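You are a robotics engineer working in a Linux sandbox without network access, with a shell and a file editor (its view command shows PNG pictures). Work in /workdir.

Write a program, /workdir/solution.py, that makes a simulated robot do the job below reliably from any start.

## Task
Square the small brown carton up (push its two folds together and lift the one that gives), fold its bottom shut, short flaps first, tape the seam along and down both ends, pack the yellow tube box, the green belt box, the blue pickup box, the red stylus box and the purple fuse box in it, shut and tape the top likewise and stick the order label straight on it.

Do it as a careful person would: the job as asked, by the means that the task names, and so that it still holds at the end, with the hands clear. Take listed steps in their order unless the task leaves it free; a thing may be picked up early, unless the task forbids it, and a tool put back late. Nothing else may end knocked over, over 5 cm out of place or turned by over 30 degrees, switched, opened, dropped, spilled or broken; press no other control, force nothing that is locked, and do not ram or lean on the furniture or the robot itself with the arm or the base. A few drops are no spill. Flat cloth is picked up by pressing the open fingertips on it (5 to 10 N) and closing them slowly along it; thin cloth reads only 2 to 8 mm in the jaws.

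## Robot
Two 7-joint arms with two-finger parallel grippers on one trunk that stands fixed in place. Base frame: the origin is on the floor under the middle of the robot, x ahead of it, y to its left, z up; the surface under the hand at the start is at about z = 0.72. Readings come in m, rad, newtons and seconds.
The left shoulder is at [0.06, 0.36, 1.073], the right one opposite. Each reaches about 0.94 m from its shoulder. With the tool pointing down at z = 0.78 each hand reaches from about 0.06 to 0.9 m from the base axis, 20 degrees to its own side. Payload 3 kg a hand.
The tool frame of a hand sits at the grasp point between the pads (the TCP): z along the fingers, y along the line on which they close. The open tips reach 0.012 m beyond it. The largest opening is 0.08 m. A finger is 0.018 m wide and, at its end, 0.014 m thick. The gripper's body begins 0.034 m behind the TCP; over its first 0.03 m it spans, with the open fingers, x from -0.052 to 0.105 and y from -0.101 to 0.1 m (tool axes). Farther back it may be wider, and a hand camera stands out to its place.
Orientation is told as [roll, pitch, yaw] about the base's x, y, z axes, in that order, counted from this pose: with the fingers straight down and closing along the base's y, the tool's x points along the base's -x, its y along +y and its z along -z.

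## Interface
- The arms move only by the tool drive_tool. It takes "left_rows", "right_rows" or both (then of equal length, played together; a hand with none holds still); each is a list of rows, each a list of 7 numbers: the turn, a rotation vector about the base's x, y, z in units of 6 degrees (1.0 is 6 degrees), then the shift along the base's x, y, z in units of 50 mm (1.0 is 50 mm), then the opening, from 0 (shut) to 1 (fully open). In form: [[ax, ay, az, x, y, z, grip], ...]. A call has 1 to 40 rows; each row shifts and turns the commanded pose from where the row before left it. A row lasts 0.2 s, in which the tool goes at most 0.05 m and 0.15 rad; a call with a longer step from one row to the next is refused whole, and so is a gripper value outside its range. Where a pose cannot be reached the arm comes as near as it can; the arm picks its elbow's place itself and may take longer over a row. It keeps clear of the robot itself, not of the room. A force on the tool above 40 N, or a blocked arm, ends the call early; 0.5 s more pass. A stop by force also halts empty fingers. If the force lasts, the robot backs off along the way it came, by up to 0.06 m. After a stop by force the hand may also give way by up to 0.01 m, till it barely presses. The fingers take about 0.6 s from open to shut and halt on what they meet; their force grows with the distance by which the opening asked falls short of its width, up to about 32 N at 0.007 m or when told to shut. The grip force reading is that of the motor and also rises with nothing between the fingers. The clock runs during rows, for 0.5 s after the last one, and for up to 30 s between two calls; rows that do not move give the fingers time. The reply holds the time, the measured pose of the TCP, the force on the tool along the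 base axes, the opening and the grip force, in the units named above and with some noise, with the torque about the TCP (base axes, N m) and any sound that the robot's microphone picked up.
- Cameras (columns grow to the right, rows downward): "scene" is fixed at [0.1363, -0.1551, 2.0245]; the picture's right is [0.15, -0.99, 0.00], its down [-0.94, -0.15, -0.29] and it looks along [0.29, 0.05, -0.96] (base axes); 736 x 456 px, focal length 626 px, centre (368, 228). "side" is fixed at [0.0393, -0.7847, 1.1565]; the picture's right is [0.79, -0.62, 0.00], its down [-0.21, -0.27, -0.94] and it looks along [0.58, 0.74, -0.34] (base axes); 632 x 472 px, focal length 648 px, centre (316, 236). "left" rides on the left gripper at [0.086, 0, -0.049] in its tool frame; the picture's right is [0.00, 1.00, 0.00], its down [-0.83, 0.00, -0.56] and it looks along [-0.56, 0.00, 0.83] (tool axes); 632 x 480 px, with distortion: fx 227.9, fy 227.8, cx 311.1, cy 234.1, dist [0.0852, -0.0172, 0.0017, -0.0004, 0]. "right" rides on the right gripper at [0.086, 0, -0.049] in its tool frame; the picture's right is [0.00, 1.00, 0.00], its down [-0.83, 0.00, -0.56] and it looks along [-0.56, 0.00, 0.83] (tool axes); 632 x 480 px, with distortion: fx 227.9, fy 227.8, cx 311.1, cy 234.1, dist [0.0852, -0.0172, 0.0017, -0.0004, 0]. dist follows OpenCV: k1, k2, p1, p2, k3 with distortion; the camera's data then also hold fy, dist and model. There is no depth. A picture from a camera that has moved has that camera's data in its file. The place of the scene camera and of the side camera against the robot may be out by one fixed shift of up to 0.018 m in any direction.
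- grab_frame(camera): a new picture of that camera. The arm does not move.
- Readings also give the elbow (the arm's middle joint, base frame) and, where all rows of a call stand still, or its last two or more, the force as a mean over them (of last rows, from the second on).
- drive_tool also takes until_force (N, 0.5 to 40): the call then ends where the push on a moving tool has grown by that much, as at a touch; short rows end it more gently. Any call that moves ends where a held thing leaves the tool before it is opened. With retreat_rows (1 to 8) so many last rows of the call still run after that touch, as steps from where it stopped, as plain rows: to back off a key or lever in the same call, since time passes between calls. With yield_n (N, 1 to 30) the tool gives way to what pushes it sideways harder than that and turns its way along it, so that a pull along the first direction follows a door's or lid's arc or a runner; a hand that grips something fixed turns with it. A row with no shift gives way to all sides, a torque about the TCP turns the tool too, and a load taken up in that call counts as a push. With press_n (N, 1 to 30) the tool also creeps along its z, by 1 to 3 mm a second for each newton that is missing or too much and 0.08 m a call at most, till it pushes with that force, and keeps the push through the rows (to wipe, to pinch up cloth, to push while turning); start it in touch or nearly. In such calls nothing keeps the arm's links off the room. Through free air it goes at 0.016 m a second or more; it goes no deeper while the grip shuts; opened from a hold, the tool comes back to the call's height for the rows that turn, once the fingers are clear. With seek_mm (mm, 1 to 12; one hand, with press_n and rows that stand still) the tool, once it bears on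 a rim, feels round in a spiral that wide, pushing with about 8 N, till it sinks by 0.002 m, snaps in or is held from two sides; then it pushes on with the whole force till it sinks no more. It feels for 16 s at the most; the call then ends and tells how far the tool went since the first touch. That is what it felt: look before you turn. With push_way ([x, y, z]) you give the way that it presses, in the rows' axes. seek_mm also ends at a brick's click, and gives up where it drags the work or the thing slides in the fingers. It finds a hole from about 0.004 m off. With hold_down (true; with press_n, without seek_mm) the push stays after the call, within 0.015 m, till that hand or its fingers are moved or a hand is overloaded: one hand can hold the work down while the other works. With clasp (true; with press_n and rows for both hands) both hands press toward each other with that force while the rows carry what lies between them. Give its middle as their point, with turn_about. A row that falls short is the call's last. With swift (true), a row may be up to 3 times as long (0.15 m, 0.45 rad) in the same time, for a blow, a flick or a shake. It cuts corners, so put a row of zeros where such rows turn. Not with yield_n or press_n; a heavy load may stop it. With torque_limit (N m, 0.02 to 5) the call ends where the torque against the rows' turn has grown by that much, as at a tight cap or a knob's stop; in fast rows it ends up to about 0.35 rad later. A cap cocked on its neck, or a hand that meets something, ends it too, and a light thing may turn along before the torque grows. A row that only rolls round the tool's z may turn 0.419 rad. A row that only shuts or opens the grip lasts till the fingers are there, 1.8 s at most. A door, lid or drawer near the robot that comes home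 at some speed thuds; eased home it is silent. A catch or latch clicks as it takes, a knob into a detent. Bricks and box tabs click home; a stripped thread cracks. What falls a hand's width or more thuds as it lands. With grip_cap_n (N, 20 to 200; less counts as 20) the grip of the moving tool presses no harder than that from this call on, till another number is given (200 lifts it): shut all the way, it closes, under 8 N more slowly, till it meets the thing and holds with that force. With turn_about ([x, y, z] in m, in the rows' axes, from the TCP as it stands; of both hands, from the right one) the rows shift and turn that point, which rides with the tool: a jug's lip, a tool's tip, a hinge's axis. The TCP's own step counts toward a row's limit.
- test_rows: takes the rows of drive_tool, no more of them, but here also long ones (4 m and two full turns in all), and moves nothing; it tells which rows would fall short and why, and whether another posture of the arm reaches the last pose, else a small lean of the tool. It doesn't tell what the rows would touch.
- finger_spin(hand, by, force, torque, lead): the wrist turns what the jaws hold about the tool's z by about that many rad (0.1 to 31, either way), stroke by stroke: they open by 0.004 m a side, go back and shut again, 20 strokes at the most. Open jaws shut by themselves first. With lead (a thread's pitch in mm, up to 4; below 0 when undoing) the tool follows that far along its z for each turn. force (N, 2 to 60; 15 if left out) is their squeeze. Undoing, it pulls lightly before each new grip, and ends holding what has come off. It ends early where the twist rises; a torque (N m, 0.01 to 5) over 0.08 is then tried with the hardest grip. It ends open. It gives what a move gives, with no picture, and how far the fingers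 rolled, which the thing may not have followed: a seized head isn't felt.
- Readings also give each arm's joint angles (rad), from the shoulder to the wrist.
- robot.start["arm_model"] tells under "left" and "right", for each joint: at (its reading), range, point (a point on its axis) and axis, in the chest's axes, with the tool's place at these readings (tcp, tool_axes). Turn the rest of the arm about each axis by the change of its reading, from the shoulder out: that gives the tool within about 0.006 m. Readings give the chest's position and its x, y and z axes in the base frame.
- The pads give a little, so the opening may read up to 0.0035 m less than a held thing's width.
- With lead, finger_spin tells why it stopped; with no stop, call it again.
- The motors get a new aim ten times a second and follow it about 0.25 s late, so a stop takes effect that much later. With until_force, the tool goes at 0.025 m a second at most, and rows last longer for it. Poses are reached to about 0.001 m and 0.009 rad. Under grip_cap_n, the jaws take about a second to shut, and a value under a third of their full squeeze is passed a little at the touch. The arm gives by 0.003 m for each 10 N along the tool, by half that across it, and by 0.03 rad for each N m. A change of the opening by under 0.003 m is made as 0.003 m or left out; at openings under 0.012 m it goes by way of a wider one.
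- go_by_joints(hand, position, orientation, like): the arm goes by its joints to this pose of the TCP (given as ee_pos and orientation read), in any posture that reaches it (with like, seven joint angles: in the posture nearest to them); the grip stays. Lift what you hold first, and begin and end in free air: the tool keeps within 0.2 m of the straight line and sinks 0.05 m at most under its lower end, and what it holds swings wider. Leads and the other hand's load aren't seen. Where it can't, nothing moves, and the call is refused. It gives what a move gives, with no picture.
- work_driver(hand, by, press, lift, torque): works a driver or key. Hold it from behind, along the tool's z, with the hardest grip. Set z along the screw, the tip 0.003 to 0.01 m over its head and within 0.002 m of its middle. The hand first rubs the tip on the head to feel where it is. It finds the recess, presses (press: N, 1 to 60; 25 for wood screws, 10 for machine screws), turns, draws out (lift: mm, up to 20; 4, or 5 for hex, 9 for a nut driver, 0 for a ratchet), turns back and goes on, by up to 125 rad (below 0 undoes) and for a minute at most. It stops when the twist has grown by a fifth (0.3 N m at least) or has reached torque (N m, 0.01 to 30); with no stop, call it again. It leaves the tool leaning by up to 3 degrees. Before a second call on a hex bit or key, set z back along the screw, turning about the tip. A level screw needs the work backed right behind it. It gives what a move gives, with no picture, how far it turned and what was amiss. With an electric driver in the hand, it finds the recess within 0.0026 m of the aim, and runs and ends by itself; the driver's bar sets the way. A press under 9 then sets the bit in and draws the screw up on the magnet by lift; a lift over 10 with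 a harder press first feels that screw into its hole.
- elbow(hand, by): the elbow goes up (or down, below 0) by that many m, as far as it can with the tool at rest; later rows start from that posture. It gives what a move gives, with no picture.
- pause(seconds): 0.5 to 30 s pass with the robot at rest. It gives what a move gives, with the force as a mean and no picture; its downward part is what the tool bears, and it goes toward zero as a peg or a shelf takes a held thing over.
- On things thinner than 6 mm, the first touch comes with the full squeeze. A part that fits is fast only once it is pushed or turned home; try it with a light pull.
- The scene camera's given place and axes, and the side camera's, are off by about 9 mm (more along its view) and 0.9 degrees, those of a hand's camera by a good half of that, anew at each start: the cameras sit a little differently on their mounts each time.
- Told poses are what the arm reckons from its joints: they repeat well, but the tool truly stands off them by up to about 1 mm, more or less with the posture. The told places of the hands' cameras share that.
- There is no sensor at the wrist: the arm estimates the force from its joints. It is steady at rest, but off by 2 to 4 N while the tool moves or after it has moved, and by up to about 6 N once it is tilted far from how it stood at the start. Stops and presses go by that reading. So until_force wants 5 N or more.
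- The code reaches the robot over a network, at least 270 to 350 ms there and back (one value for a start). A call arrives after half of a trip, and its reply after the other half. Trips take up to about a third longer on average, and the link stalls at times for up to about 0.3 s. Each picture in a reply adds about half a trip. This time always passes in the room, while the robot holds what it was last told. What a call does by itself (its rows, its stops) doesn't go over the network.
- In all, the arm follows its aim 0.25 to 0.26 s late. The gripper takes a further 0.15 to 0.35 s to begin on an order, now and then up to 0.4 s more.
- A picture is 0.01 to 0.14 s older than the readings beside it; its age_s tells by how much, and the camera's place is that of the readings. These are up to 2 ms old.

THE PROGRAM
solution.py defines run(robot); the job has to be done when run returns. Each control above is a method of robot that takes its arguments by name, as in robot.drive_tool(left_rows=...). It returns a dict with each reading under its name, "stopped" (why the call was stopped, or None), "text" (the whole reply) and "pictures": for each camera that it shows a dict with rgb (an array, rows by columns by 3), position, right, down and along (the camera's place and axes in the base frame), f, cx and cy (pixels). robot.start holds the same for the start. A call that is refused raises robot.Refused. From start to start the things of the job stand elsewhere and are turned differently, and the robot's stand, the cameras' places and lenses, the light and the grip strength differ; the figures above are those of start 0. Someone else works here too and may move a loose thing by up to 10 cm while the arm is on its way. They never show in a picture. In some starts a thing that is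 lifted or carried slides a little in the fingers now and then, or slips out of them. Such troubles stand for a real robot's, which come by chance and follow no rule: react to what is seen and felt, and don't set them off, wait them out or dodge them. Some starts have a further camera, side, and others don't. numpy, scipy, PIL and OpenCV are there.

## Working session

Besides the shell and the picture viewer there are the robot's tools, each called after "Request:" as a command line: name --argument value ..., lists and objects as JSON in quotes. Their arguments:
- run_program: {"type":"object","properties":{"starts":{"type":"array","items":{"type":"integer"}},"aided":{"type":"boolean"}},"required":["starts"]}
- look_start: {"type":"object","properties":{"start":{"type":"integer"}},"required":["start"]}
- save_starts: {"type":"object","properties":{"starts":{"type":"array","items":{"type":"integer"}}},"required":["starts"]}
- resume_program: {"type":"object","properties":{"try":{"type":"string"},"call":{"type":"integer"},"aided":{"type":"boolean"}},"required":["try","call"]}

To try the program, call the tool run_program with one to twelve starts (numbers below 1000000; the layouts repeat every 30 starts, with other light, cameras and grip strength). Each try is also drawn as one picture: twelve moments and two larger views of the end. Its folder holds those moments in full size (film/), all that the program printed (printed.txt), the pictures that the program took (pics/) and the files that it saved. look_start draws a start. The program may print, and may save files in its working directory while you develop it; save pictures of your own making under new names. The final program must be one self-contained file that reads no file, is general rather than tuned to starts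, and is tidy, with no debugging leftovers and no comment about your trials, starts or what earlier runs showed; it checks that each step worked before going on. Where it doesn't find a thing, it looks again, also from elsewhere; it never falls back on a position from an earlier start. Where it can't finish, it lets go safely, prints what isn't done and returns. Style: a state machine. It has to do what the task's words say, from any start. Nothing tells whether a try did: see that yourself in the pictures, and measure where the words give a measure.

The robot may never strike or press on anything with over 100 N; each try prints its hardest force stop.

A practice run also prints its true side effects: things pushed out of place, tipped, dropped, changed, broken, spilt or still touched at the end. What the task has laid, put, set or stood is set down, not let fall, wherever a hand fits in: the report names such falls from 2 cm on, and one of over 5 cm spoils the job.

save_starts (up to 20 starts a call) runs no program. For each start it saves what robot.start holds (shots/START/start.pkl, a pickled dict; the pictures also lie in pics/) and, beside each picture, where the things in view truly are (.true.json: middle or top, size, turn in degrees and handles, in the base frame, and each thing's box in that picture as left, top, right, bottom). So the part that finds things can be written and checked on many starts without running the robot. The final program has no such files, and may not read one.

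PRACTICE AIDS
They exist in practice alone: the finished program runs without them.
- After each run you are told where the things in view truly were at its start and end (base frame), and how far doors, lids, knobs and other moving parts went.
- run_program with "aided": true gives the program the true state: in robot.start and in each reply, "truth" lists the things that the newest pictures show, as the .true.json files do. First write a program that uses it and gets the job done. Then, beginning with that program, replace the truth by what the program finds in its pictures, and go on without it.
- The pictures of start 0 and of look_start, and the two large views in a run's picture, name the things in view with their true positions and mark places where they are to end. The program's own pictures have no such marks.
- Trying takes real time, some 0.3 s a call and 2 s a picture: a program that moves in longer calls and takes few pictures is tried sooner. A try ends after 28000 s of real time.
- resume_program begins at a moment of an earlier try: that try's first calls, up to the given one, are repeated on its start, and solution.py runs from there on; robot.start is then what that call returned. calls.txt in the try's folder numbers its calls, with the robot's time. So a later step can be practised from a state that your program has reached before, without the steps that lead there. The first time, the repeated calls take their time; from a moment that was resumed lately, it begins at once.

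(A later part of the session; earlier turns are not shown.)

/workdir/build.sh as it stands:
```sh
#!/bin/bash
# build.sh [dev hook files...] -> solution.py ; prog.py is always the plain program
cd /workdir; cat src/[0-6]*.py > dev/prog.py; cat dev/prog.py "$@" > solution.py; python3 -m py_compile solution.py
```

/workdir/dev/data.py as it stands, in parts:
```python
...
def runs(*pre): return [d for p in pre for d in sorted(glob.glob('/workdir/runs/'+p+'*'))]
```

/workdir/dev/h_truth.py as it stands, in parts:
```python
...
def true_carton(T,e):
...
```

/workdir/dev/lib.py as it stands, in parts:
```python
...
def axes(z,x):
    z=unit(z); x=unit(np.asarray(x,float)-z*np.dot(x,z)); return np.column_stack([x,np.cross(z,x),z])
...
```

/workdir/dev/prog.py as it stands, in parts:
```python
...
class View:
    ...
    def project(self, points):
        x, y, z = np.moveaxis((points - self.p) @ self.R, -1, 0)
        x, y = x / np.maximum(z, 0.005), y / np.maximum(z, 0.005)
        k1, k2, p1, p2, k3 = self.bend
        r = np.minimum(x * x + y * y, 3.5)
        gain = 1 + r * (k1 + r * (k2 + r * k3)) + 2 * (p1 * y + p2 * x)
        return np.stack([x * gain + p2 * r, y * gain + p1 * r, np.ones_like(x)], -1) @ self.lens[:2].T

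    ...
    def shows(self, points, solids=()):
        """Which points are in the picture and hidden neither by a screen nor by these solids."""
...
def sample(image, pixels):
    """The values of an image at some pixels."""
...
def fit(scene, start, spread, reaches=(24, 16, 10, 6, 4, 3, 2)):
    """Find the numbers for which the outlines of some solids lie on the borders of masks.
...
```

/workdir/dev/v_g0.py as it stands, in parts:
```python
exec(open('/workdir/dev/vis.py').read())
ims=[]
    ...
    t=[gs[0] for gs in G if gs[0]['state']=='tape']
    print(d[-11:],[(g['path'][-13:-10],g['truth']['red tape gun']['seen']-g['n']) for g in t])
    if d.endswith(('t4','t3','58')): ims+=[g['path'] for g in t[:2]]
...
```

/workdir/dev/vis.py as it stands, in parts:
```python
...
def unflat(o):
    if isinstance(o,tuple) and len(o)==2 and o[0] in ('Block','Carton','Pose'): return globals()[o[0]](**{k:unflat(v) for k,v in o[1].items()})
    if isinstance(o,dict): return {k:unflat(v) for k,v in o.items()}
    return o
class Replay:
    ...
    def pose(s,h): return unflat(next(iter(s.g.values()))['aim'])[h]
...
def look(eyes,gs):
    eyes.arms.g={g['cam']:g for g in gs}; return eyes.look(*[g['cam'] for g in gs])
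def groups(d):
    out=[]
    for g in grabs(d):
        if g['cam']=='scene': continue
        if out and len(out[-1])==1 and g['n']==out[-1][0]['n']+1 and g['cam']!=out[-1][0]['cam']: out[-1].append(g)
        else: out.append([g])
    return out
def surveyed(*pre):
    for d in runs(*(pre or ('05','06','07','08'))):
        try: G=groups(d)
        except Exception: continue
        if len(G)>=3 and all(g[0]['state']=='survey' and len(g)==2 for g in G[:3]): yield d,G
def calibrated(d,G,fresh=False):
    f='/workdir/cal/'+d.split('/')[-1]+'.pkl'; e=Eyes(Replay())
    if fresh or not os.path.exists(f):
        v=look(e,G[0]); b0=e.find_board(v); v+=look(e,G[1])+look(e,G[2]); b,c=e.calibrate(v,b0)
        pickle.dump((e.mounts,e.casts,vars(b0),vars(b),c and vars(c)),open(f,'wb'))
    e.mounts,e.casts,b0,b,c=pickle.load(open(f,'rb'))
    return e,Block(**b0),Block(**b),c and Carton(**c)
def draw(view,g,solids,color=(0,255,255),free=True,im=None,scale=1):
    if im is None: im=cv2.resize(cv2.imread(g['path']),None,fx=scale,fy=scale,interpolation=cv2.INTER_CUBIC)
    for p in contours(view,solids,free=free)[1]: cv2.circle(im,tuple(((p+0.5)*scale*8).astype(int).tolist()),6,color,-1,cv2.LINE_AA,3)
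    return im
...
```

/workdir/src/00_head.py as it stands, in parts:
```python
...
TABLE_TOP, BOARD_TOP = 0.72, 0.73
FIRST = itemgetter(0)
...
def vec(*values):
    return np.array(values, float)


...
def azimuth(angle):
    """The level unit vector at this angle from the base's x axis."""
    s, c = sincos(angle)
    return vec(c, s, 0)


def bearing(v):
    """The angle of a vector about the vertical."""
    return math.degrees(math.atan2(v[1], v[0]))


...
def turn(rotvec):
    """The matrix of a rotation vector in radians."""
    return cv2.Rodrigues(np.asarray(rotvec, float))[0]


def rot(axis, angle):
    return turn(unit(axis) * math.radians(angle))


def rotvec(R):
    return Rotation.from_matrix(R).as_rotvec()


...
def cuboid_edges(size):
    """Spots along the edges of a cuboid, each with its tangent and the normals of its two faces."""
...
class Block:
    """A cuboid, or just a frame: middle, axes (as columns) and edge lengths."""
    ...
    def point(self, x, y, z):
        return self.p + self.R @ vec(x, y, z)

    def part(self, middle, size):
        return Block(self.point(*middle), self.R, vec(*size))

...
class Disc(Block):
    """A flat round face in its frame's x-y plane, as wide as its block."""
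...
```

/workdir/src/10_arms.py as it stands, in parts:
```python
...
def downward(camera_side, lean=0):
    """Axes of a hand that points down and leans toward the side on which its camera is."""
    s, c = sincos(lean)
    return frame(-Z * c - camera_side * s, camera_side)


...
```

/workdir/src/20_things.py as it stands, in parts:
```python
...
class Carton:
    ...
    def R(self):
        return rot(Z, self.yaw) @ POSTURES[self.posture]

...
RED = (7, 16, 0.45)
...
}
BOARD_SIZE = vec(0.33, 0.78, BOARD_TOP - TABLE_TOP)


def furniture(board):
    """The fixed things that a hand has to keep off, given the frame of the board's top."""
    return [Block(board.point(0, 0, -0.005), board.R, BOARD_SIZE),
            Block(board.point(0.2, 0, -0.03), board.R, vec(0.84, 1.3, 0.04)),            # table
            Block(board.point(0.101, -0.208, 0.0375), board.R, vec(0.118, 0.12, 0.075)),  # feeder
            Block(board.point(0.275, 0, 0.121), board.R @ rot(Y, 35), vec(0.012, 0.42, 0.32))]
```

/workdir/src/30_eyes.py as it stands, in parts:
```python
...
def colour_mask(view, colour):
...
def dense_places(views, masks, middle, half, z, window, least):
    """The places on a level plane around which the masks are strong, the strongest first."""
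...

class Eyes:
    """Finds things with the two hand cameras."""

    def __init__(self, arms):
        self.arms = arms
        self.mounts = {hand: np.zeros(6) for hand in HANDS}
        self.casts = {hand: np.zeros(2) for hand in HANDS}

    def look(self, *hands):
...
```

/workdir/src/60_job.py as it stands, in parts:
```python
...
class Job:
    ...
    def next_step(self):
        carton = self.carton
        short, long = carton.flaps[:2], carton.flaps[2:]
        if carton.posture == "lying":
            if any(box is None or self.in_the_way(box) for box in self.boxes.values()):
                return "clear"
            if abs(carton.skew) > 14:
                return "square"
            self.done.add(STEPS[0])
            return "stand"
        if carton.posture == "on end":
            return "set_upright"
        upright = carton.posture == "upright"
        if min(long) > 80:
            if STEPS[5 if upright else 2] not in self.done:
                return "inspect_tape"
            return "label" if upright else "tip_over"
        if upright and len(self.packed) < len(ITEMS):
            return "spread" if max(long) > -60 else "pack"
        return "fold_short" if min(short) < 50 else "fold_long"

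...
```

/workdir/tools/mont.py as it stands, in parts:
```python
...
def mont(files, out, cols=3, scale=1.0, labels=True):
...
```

View /workdir/v/a.png

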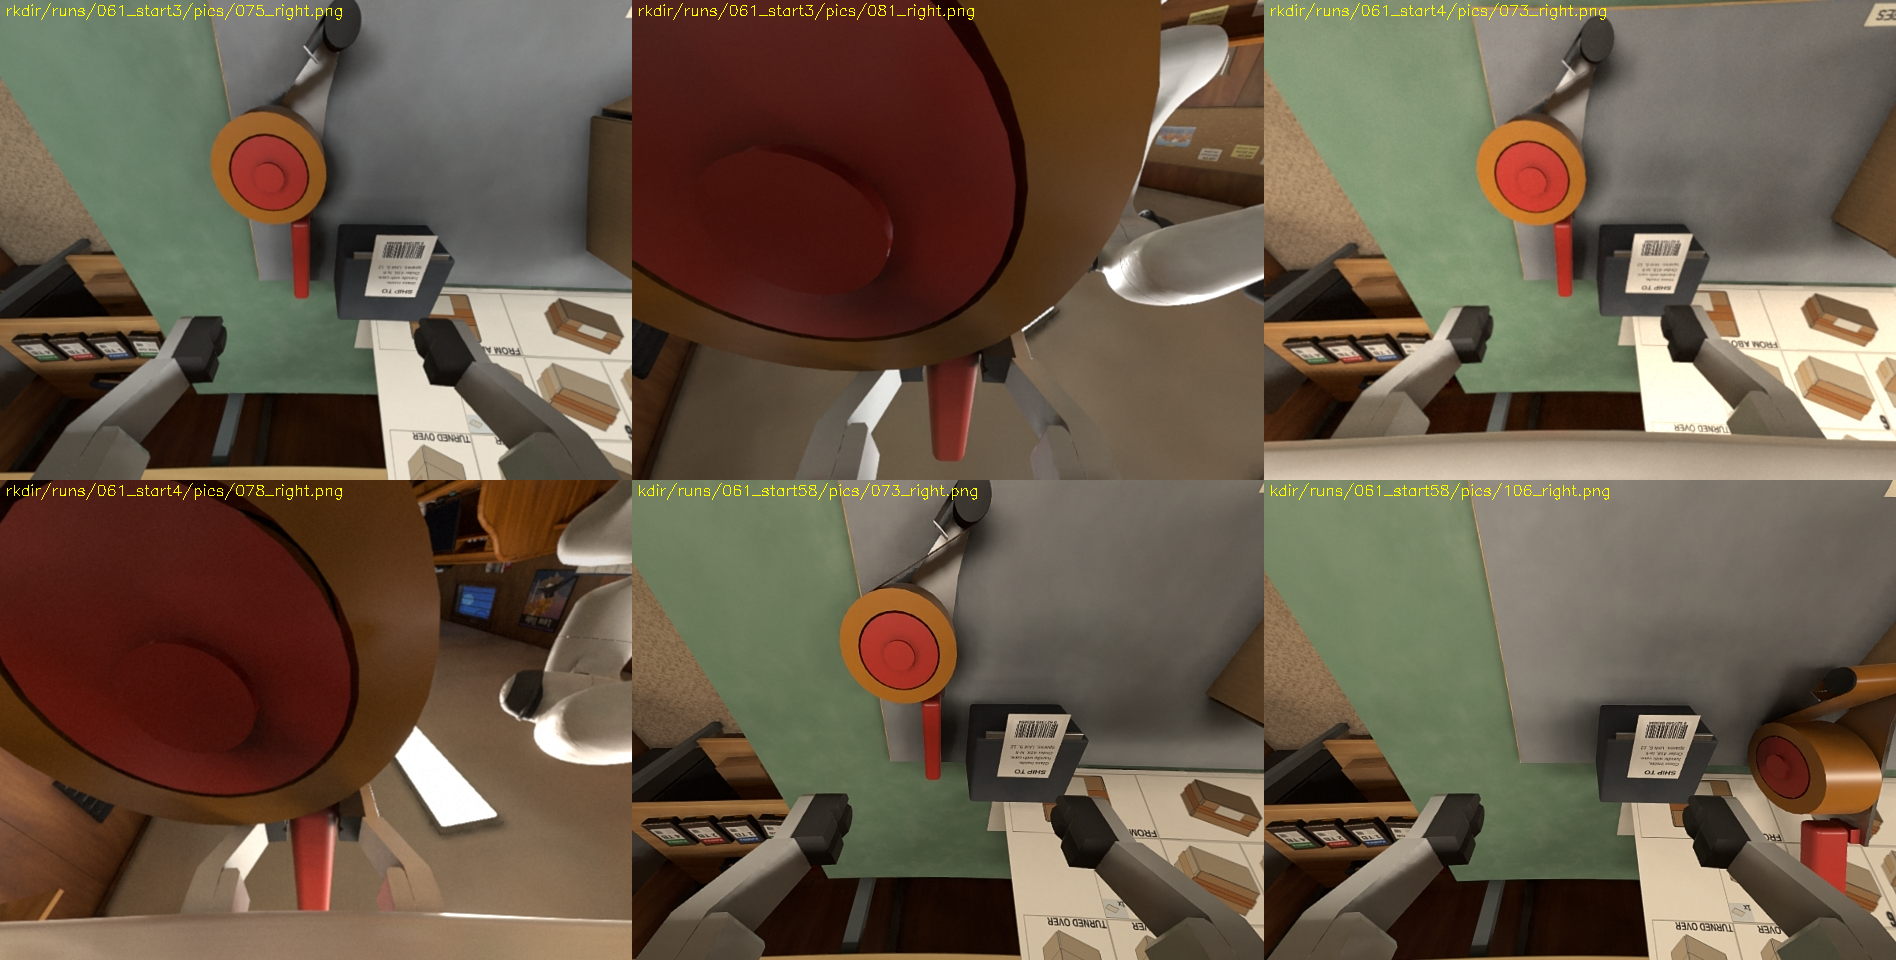

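```bash
cd /workdir; export OMP_NUM_THREADS=1; cat > dev/v_g1.py <<'E'
exec(open('/workdir/dev/vis.py').read())
S=[]
for d,G in list(surveyed('061','057')):
    e,_,b,c=calibrated(d,G); t=G[2][-1]['truth']['red tape gun']; R=rot(Z,t['yaw']-180); F=Block(vec(*t['centre'])+R@vec(0.028,0.016,0.015),R)
    print(d[-10:],t['centre'],t['yaw'],t['size'],np.round((F.p-b.p)@b.R,4),round(bearing(b.R[:,0]),1)) if len(S)<20 else 0
    for gs in G[:3]+[gs for gs in G if gs[0]['state']=='tape'][:1]:
        for v,g in zip(look(e,gs),gs):
            if v.shows(F.p[None])[0] and np.linalg.norm(v.p-F.p)<0.42: S.append((v,colour_mask(v,RED),F,g))
def model(F,n): return [Disc(F.point(*n[:3]),F.R,vec(2*n[3],2*n[3],0)),F.part(((n[4]+n[5])/2,n[6],n[7]-n[9]/2),(n[5]-n[4],n[8],n[9]))]
def edges(self):
    a=cuboid_edges((0.125,0.022,0.03)).copy(); a[:,0]*=self.size/vec(0.125,0.022,0.03); a=a@self.R.T; a[:,0]+=self.p; return a
Block.edges=edges
n,s=fit(lambda n:[(v,m,model(F,n)) for v,m,F,g in S],[-0.061,-0.027,0.009,0.036,0.005,0.125,0,0.001,0.022,0.03],[0.004]*10,(8,6,4,3,2,2))
print(len(S),np.round(n,4),s)
ims=[]
for v,m,F,g in S[:18]:
    im=draw(v,g,model(F,n),scale=2); u=(v.project(F.p)*2); ims.append(cv2.getRectSubPix(im,(310,400),tuple(u.tolist())))
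mont(ims,'/workdir/v/a.png',6)
E
python3 dev/v_g1.py
```

```text
061_start1 [0.661, -0.335, 0.759] 180.0 [0.307, 0.125, 0.058] [ 0.03   -0.3199  0.044 ] 0.1
61_start17 [0.56, -0.394, 0.759] -180.0 [0.307, 0.125, 0.058] [ 0.0307 -0.3195  0.044 ] 0.1
61_start23 [0.461, -0.435, 0.759] 180.0 [0.307, 0.125, 0.058] [ 0.0306 -0.3186  0.044 ] -0.1
061_start3 [0.461, -0.385, 0.759] 180.0 [0.307, 0.125, 0.058] [ 0.0299 -0.3187  0.044 ] -0.0
061_start4 [0.611, -0.485, 0.759] 180.0 [0.307, 0.125, 0.058] [ 0.0325 -0.3176  0.044 ] -0.3
61_start58 [0.661, -0.485, 0.759] 180.0 [0.307, 0.125, 0.058] [ 0.0318 -0.3188  0.044 ] -0.4
061_start6 [0.661, -0.535, 0.759] 180.0 [0.307, 0.125, 0.058] [ 0.0305 -0.3195  0.044 ] -0.1
057_start1 [0.661, -0.335, 0.759] 180.0 [0.307, 0.125, 0.058] [ 0.03  -0.32   0.044] 0.1
57_start12 [0.599, -0.344, 0.759] 179.0 [0.307, 0.125, 0.058] [ 0.031  -0.3181  0.044 ] -0.9
29 [-0.065  -0.026   0.0098  0.0357  0.0023  0.1241  0.0007 -0.0019  0.0208
  0.0241] 0.9086300730395318
```

View /workdir/v/a.png

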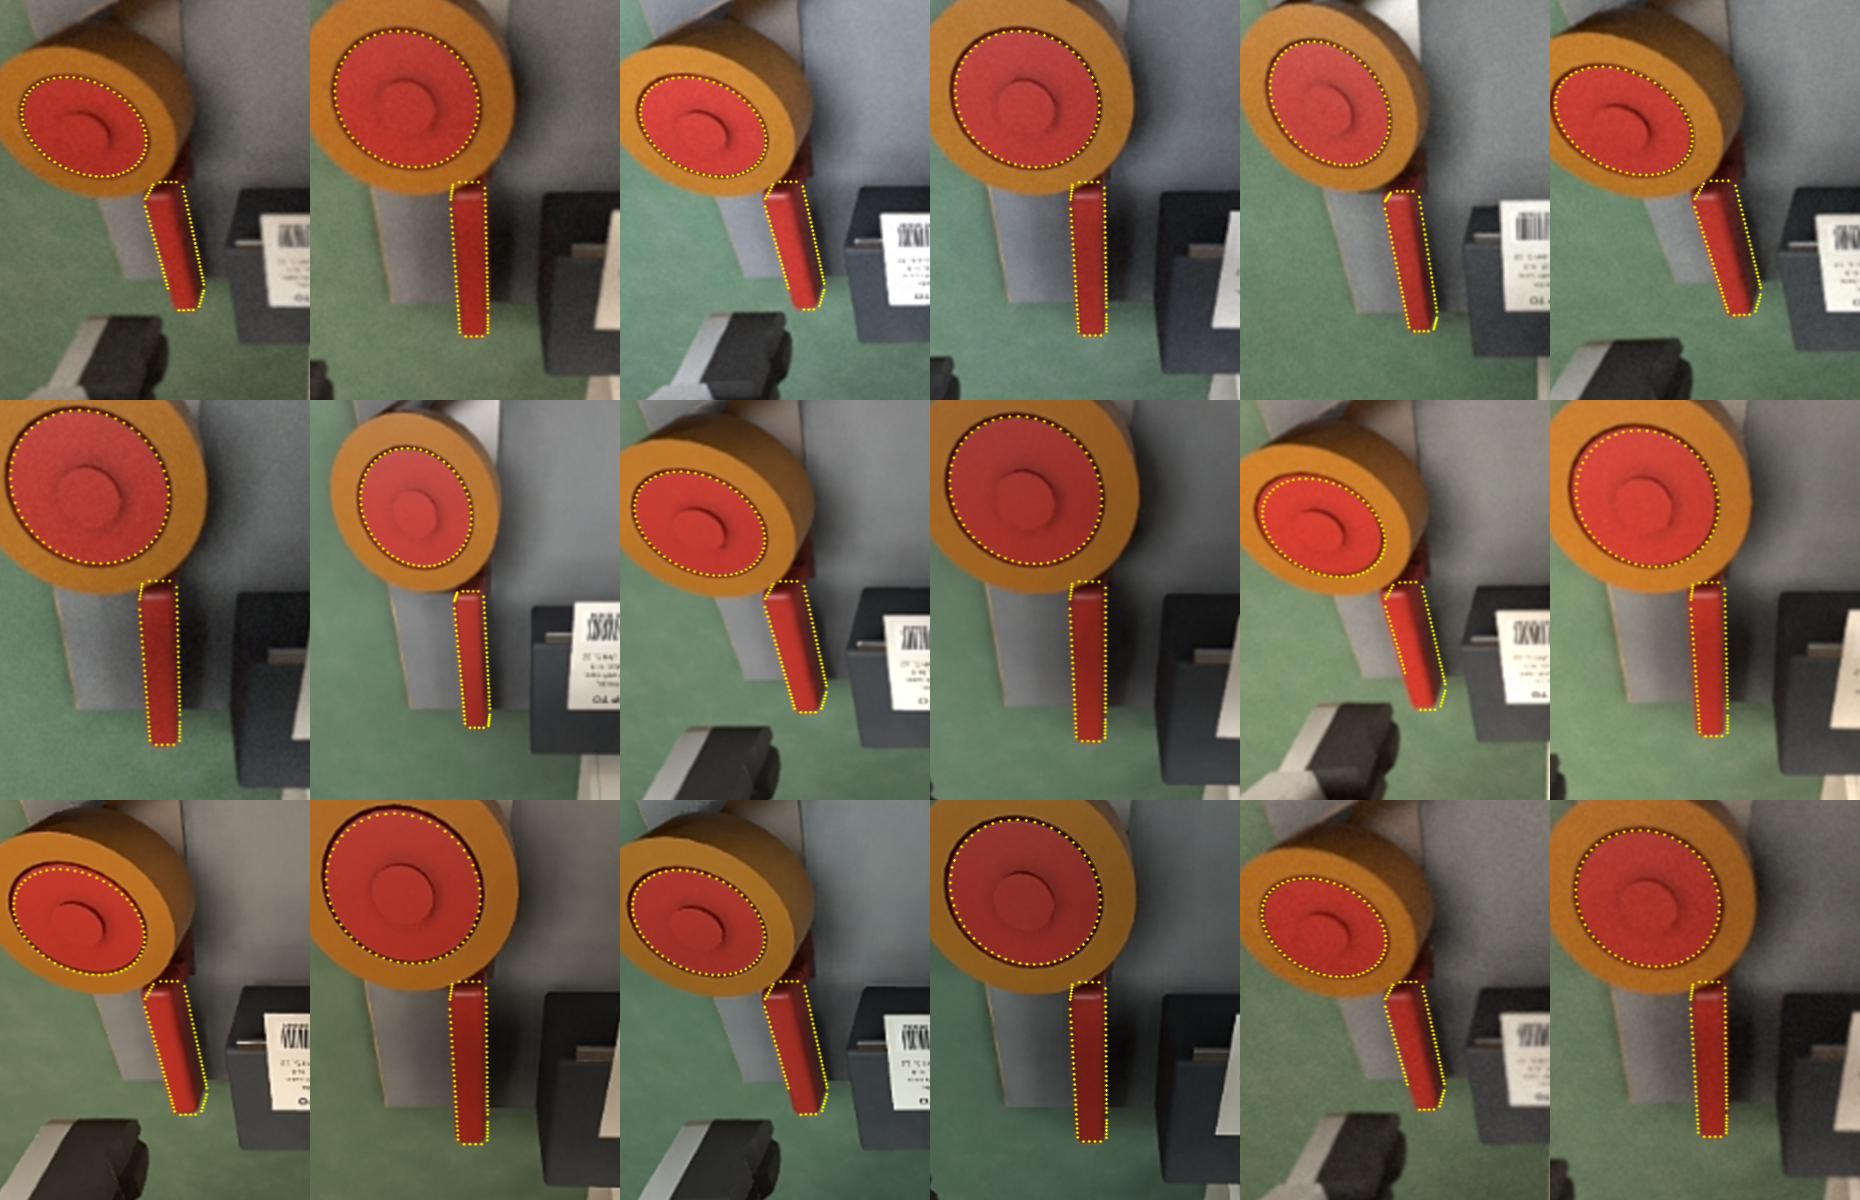

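```bash
cd /workdir; export OMP_NUM_THREADS=1; python3 - <<'E'
s=open('src/20_things.py').read()
s=s.replace('''BOARD_SIZE = ''','''GUN_HEIGHT = 0.044      # of the grasp point on the tape gun's handle, where the gun lies
HUB = vec(-0.065, -0.026, 0.01)
BOARD_SIZE = ''').replace('''def furniture(board):''','''def gun_parts(gun):
    """The red hub and handle of the tape gun, given its frame at the grasp point."""
    return [Disc(gun.point(*HUB), gun.R, vec(0.0714, 0.0714, 0)),
            gun.part((0.063, 0.0005, -0.014), (0.122, 0.021, 0.024))]


def furniture(board):''')
open('src/20_things.py','w').write(s)
s=open('src/30_eyes.py').read()
s=s.replace('''class Eyes:''','''def fit_gun(views, guess, spread, reaches):
    """The gun that fits best near a guess, and its support; the spread is in its own axes."""
    def gun(n):
        return Block(guess.point(*n[:3]), guess.R @ turn(n[3:]))

    masks = [colour_mask(view, RED) for view in views]
    numbers, support = fit(lambda n: [(view, mask, gun_parts(gun(n)))
                                      for view, mask in zip(views, masks)],
                           np.zeros(6), spread, reaches)
    return support, gun(numbers)


class Eyes:''')
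s=s.rstrip()+'''

    def find_gun(self, views, board):
        """The frame of the tape gun, if it lies with its hub upward."""
        masks = [colour_mask(view, RED) for view in views]
        top = BOARD_TOP + GUN_HEIGHT + HUB[2]
        fits = []
        for hub in dense_places(views, masks, board.point(0, -0.2, 0), (0.25, 0.4), top,
                                (0.052, 0.052), 0.6):
            def redness(gun):
                points = np.array([gun.point(x, 0, -0.005) for x in np.linspace(0, 0.12, 12)])
                return sum(sample(mask, view.project(points)).sum() for view, mask in zip(views, masks))

            guess = max((Block(hub - rot(Z, yaw) @ HUB, rot(Z, yaw)) for yaw in range(0, 360, 3)),
                        key=redness)
            reaches = (16, 10, 6, 4, 3, 2, 2)
            fits.append(fit_gun(views, guess, [0.01, 0.01, 1e-4, 1e-4, 1e-4, 0.1], reaches))
            support, gun = fit_gun(views, guess, [0.01, 0.01, 0.01, 0.15, 0.15, 0.1], reaches)
            fits.append((support - 0.15, gun))
        self.support, gun = max(fits, key=FIRST, default=(0, None))
        return gun if self.support > 0.4 else None

    def find_gun_in_hand(self):
        """The frame of the gun in the right hand, in that hand's axes."""
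        hand = self.arms.pose("right")
        views = [replace(view, screens=[]) for view in self.look("right")]
        self.support, gun = fit_gun(views, Block(hand.p, hand.R @ downward(-X).T),
                               [0.01, 0.002, 0.003, 0.01, 0.1, 0.01], (60, 40, 24, 16, 10, 6, 4, 3))
        return Block((gun.p - hand.p) @ hand.R, hand.R.T @ gun.R) if self.support > 0.0 else None


'''
open('src/30_eyes.py','w').write(s)
E
./build.sh; cat > dev/v_gun.py <<'E'
exec(open('/workdir/dev/vis.py').read())
ims=[]
for d,G in list(surveyed(*sys.argv[1:])):
    e,_,b,c=calibrated(d,G)
    for gs in G:
        g=gs[0]
        if g['state']!='tape': continue
        t=g['truth']['red tape gun']; nm=d.split('/')[-1].replace('start','')+':'+g['path'].split('/')[-1][:3]; a=unflat(g['aim'])['right']
        if a.R[2,2]<-0.9:
            gun=e.find_gun(look(e,gs),b); R=rot(Z,t['yaw']-180); F=Block(vec(*t['centre'])+R@vec(0.028,0.016,0.015),R)
            print(nm,'lying s%.2f'%e.support,gun and (np.round((gun.p-F.p)*1000,1).tolist(),np.round(np.degrees(rotvec(gun.R@R.T)),1).tolist()),'stale',g['n']-t['seen'])
        else:
            V=look(e,gs); gun=e.find_gun_in_hand(); tr=(vec(*t['centre'])-a.p)@a.R*1000
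            print(nm,'  held s%.2f'%e.support,gun and (np.round(gun.p*1000,1).tolist(),np.round(np.degrees(rotvec(gun.R@downward(-X))),1).tolist()),'roller',np.round(gun.point(-0.17,0.0345,-0.015)*1000,1),'true',np.round(tr,1),g['n']-t['seen'])
            v=replace(V[0],screens=[]); im=draw(v,g,gun_parts(Block(a.p+a.R@gun.p,a.R@gun.R))); im[...,1]|=(colour_mask(v,RED)*60).astype(np.uint8); cv2.putText(im,nm,(3,20),0,0.7,(0,255,0)); ims.append(im)
mont(ims[:20],'/workdir/v/a.png',5,0.6)
E
python3 dev/v_gun.py 061 057
```

```text
061_1:053 lying s0.96 ([-0.1, 0.7, -0.0], [0.0, -0.0, 0.3]) stale 30
061_1:058   held s0.53 ([-0.8, 0.0, -0.5], [0.1, 1.4, -0.6]) roller [169.9  32.7  10.4] true [ 27.3 -17.8  13.5] 0
061_17:077 lying s0.96 ([-0.3, -0.3, 0.0], [0.0, 0.0, 0.3]) stale 47
061_17:083   held s0.59 ([-0.4, -1.5, -0.7], [0.2, 0.7, 0.0]) roller [169.8  33.   12.3] true [ 28.3 -17.9  14.6] 0
061_17:239 lying s0.96 ([-0.6, -0.4, 0.0], [0.0, -0.0, -0.1]) stale 14
061_17:243   held s0.58 ([-1.9, -1.1, 1.1], [0.1, 0.7, -0.3]) roller [168.5  32.5  14.1] true [ 26.7 -17.8  16.5] 0
061_23:056 lying s0.96 ([-0.1, -0.4, 0.0], [-0.0, 0.0, 0.1]) stale 31
061_23:061   held s0.66 ([-0.4, 0.3, -0.7], [0.1, 2.9, -0.2]) roller [170.3  34.2   5.6] true [ 26.2 -17.9  13.6] 0
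061_23:220 lying s0.97 ([-0.3, -0.0, 0.0], [-0.0, 0.0, 0.1]) stale 130
061_23:224   held s0.64 ([0.3, -0.4, 0.5], [0.1, 3.5, 0.1]) roller [170.8  34.3   5.3] true [ 26.7 -18.1  15.2] 0
061_23:266 lying s0.96 ([-0.5, 0.1, 0.0], [-0.0, 0.0, 0.2]) stale 31
061_23:271   held s0.62 ([0.5, -0.4, 1.4], [0.0, 3.5, -0.1]) roller [171.2  33.7   5.9] true [ 26.7 -17.8  16. ] 0
061_23:277   held s0.43 ([1.7, 1.6, 2.2], [-0.0, 4.8, -0.5]) roller [172.6  34.7   2.9] true [ 28.5 -17.2  15.4] 0
061_3:075 lying s0.96 ([0.1, -0.1, 0.0], [0.0, -0.0, 0.1]) stale 35
061_3:081   held s0.60 ([0.8, -0.7, 1.8], [0.0, 2.9, -0.3]) roller [171.5  33.    8.1] true [ 27.3 -17.3  15. ] 0
061_3:226 lying s0.96 ([-0.6, 0.2, 0.0], [-0.0, 0.0, 0.3]) stale 42
061_3:230   held s0.61 ([0.8, -0.0, 0.7], [0.0, 3.4, -0.5]) roller [171.7  33.1   5.7] true [ 26.9 -16.9  13.8] 0
061_3:248 lying s0.96 ([-0.6, 0.3, 0.0], [-0.0, -0.0, -0.1]) stale 12
061_3:264 lying s0.95 ([-0.2, 0.5, 0.0], [0.0, -0.0, -0.3]) stale 11
061_4:073 lying s0.96 ([-2.2, -1.5, 0.0], [0.0, 0.0, -0.1]) stale 34
061_4:078   held s0.57 ([0.9, -2.0, 0.5], [0.1, 2.1, -0.2]) roller [171.5  31.9   9.4] true [ 28.2 -18.   15.8] 0
061_4:235 lying s0.97 ([-1.2, -1.1, 0.0], [-0.0, 0.0, -0.1]) stale 14
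061_4:239   held s0.57 ([0.2, -1.7, -0.2], [0.1, 1.8, -0.2]) roller [170.7  32.3   9.6] true [ 26.8 -17.5  14.8] 0
061_58:073 lying s0.97 ([-1.8, 0.0, 0.0], [-0.0, 0.0, -0.4]) stale 34
061_58:106 lying s0.58 ([329.0, 316.1, -318.0], [0.0, 0.0, 157.2]) stale 25
061_6:065 lying s0.95 ([-0.2, -0.2, 0.0], [-0.0, -0.0, -0.0]) stale 38
061_6:071   held s0.55 ([0.8, -0.6, -1.1], [0.1, 0.2, -0.3]) roller [171.   33.   13.5] true [ 28.2 -18.2  16. ] 0
057_1:052 lying s0.96 ([-0.0, 1.0, -0.0], [0.0, -0.0, 0.4]) stale 29
057_1:076 lying s0.96 ([0.3, -322.3, -284.0], [0.0, -0.0, 111.2]) stale 15
057_1:080 lying s0.62 ([1.1, -324.8, -284.0], [0.0, -0.0, 108.7]) stale 18
057_12:082 lying s0.96 ([-1.1, 0.7, 0.0], [-0.0, 0.0, 0.2]) stale 41
057_12:090   held s0.56 ([8.4, 1.3, 2.7], [-0.0, -7.3, 0.4]) roller [174.9  36.9  39. ] true [ 33.5 -17.2  20.9] 0
057_26:055 lying s0.96 ([0.1, 0.6, 0.0], [-0.0, 0.0, 0.1]) stale 30
057_26:222 lying s0.96 ([0.1, 0.8, 0.0], [0.0, -0.0, -0.3]) stale 14
057_3:074 lying s0.96 ([-0.1, 0.5, 0.0], [0.0, -0.0, 0.2]) stale 34
057_3:220 lying s0.96 ([-0.1, 0.9, 0.0], [-0.0, -0.0, 0.1]) stale 42
057_6:055 lying s0.96 ([-0.3, 0.0, 0.0], [-0.0, 0.0, 0.0]) stale 31
```

View /workdir/v/a.png

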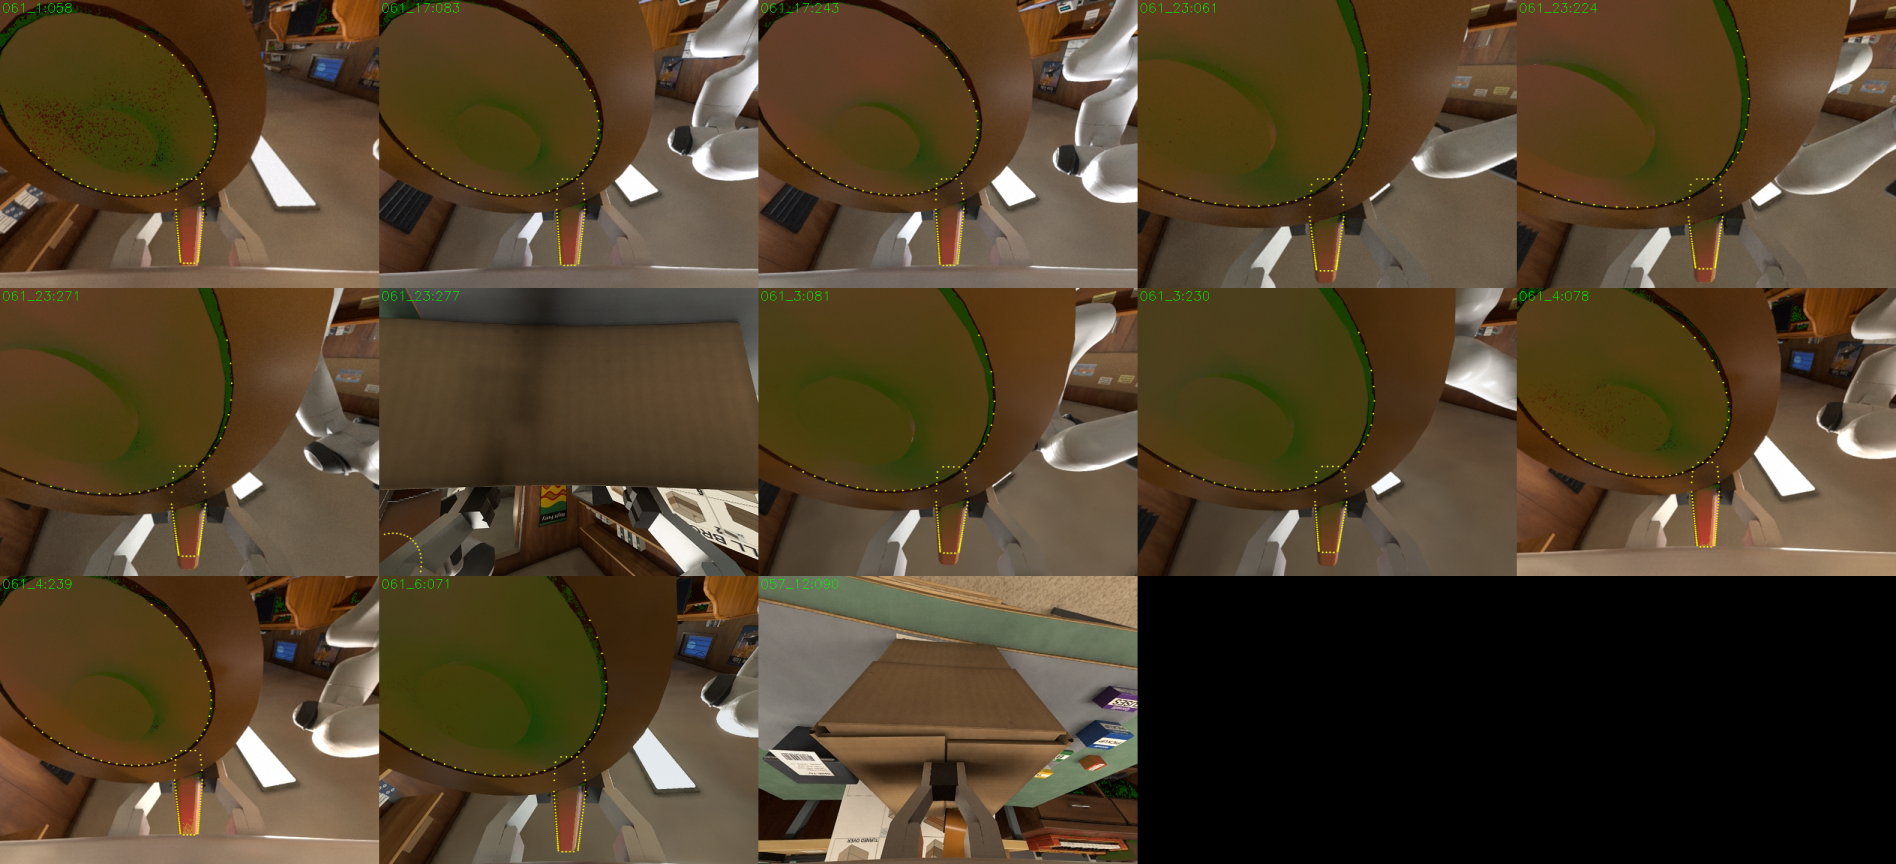

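```bash
cd /workdir; export OMP_NUM_THREADS=1; cat > dev/v_g0.py <<'E'
exec(open('/workdir/dev/vis.py').read())
ims=[]
for d,G in list(surveyed('061')):
    if not d.endswith(('t4','t17')): continue
    for gs in G:
        if gs[0]['state'] in('label','inspect_label'): ims+=[g['path'] for g in gs]; print(gs[0]['state'],gs[-1]['truth']['order label'],gs[-1]['truth']['label feeder'])
    p=[gs[0]['path'] for gs in G if gs[0]['state']=='pack' and len(gs)==1 and unflat(gs[0]['aim'])['left'].p[2]>0.95]
    print(len(p)); ims+=p
mont(ims,'/workdir/v/a.png',4,0.75)
E
python3 dev/v_g0.py
```

```text
label {'name': 'order label', 'centre': [0.622, -0.267, 0.805], 'size': [0.06, 0.09, 0.0], 'yaw': -90.0, 'tilt': 0, 'foot_top_z': [0.804, 0.806], 'seen': 229} {'name': 'label feeder', 'centre': [0.66, -0.267, 0.767], 'size': [0.12, 0.118, 0.075], 'yaw': -90.0, 'tilt': 0, 'foot_top_z': [0.73, 0.805], 'seen': 229}
inspect_label {'name': 'order label', 'centre': [0.491, 0.05, 0.82], 'size': [0.06, 0.09, 0.0], 'yaw': -75.0, 'tilt': 0, 'foot_top_z': [0.819, 0.821], 'seen': 240} {'name': 'label feeder', 'centre': [0.66, -0.266, 0.767], 'size': [0.12, 0.118, 0.075], 'yaw': -90.0, 'tilt': 0, 'foot_top_z': [0.73, 0.805], 'seen': 231}
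5
label {'name': 'order label', 'centre': [0.673, -0.358, 0.805], 'size': [0.06, 0.09, 0.0], 'yaw': -90.0, 'tilt': 0, 'foot_top_z': [0.804, 0.806], 'seen': 228} {'name': 'label feeder', 'centre': [0.711, -0.358, 0.767], 'size': [0.12, 0.118, 0.075], 'yaw': -90.0, 'tilt': 0, 'foot_top_z': [0.73, 0.805], 'seen': 228}
inspect_label {'name': 'order label', 'centre': [0.548, -0.03, 0.821], 'size': [0.06, 0.09, 0.0], 'yaw': -82.0, 'tilt': 0, 'foot_top_z': [0.819, 0.822], 'seen': 238} {'name': 'label feeder', 'centre': [0.712, -0.358, 0.767], 'size': [0.12, 0.118, 0.075], 'yaw': -90.0, 'tilt': 0, 'foot_top_z': [0.73, 0.805], 'seen': 230}
5
```

View /workdir/v/a.png

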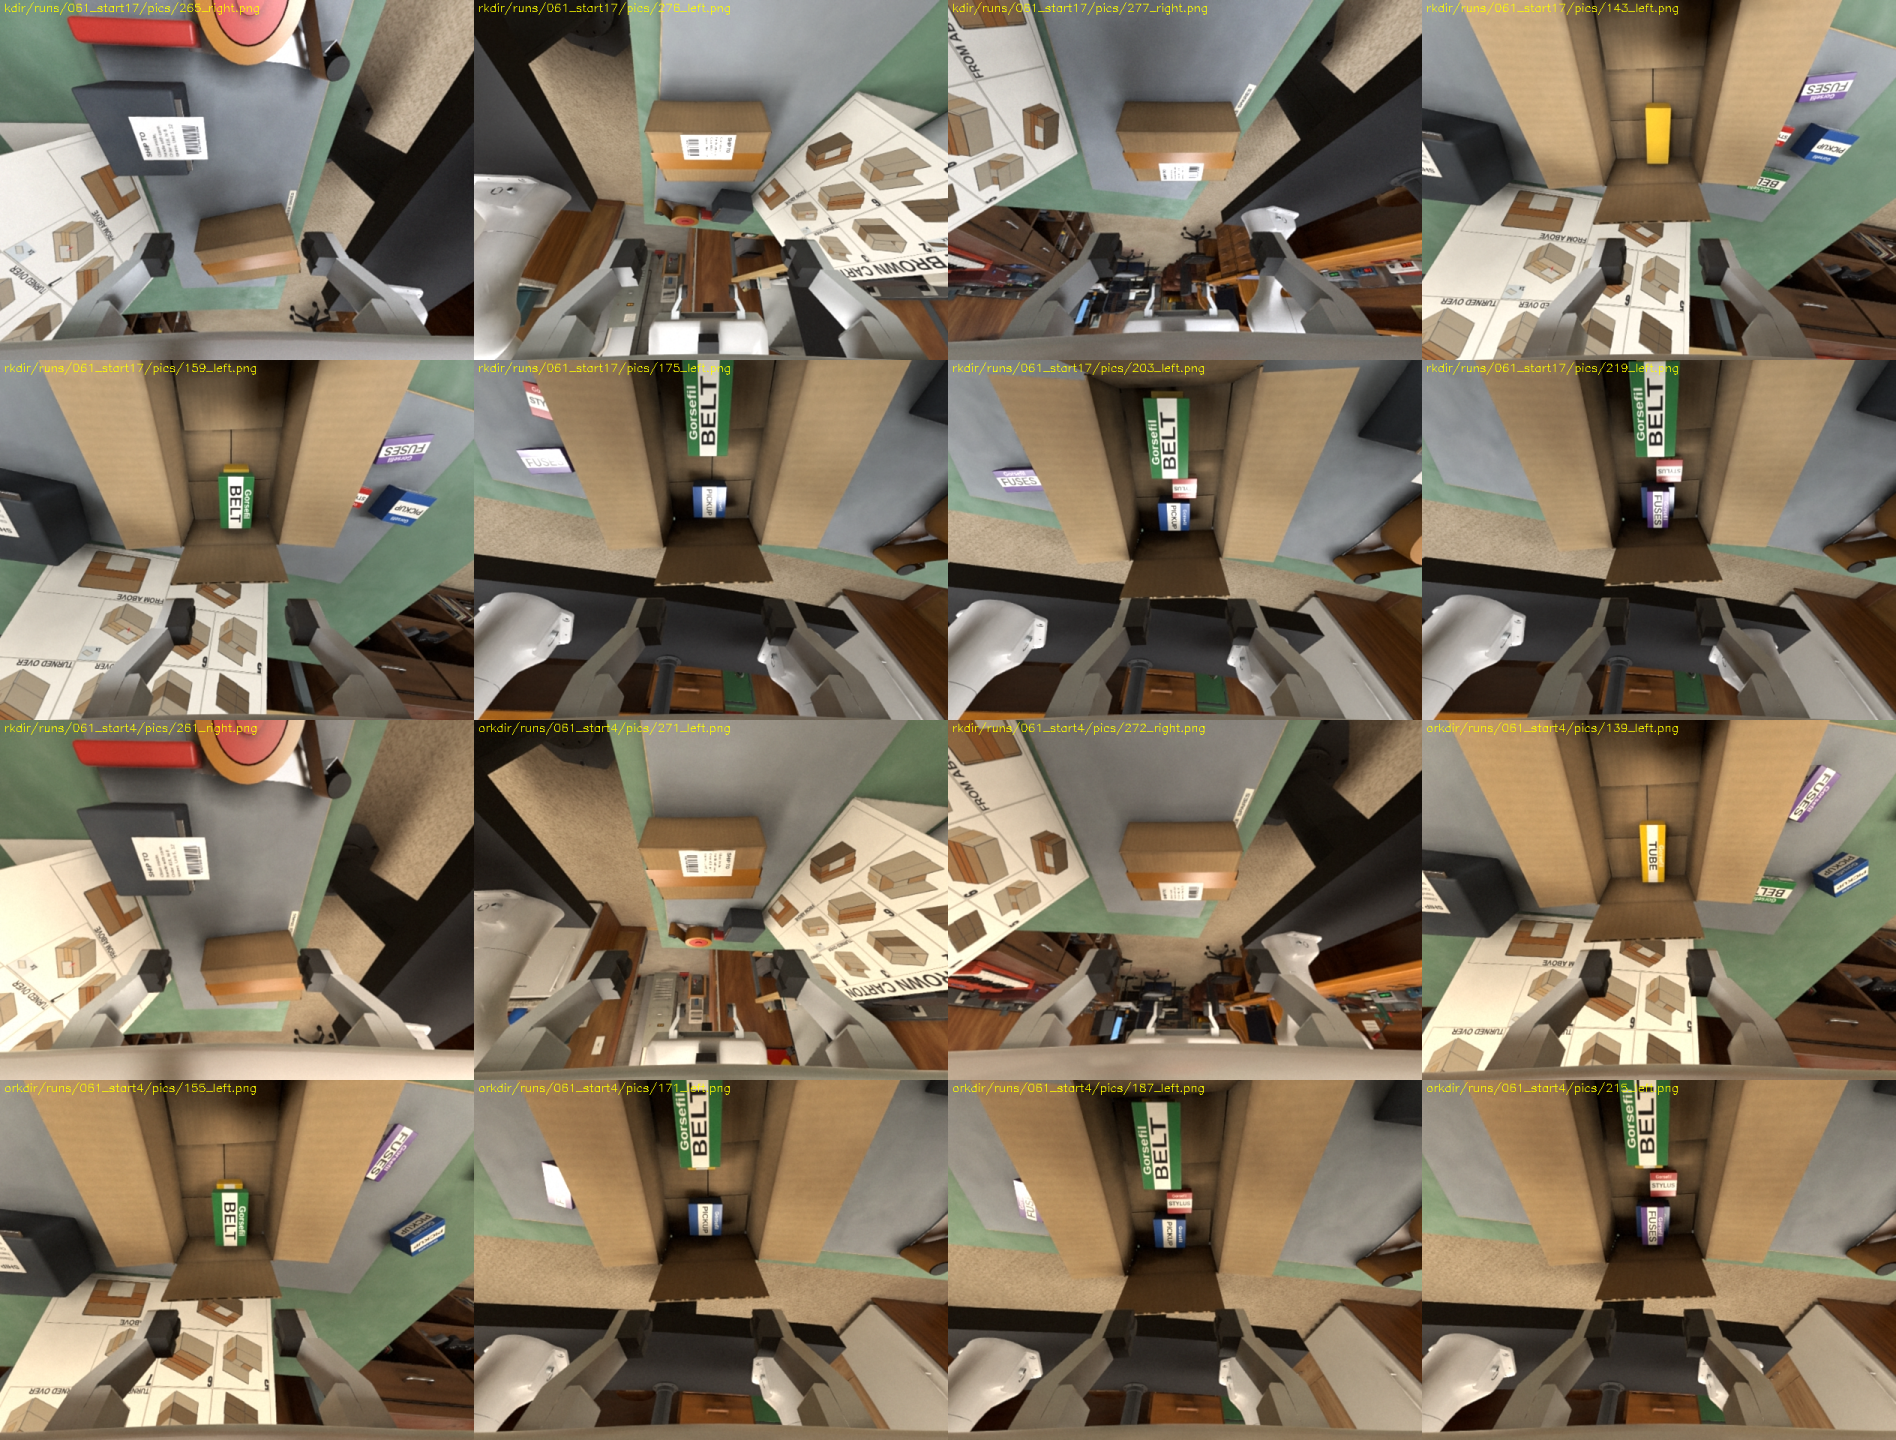

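```bash
cd /workdir; export OMP_NUM_THREADS=1; cat > dev/v_tape0.py <<'E'
exec(open('/workdir/dev/vis.py').read())
def unrolled(c,lefts):
    s=np.arange(-0.16,0.1601,0.001); n=np.clip(s,-0.1035,0.1035); up=np.where(np.abs(s)>0.1035,0.1035-np.abs(s),0)+0.002
    along=azimuth(c.yaw-c.skew)
    return c.point()+n[:,None,None]*c.near+up[:,None,None]*Z+lefts[:,None]*along, s
ims=[]
for d in runs(*sys.argv[1:]):
    try: G=groups(d)
    except Exception: continue
    e=Eyes(Replay()); sv=[x for x in surveyed(d.split('/')[-1]) if x[0]==d]
    if sv: e=calibrated(*sv[0])[0]
    for gs in G:
        if gs[0]['state']!='inspect_tape': continue
        c=true_carton(gs[-1]['truth'],unflat(gs[0]['carton'])); c.flaps=(90,)*4; V=look(e,gs); P,s=unrolled(c,np.arange(-0.06,0.0601,0.001)); cols=[]
        for v,g in zip(V,gs):
            px=v.project(P).astype(np.float32); im=cv2.remap(cv2.imread(g['path']),px,None,cv2.INTER_LINEAR); ch=(sample(v.yellow,px)+sample(v.warm,px)); ch=np.clip((ch-np.median(ch[100:220,:25]))*250+80,0,255).astype(np.uint8)
            cols.append(np.hstack([np.clip(im*1.4,0,255).astype(np.uint8),cv2.cvtColor(ch,cv2.COLOR_GRAY2BGR)]))
        o=np.where((s<0)[:,None,None],cols[0],cols[1]).copy(); cv2.putText(o,d.split('/')[-1].replace('start','')+':'+gs[0]['path'][-12:-9],(2,160),0,0.45,(0,255,0)); ims.append(o)
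print(len(ims)); mont(ims,'/workdir/v/a.png',8,0.98)
E
python3 dev/v_tape0.py 057 059 060 061
```

```text
20
```

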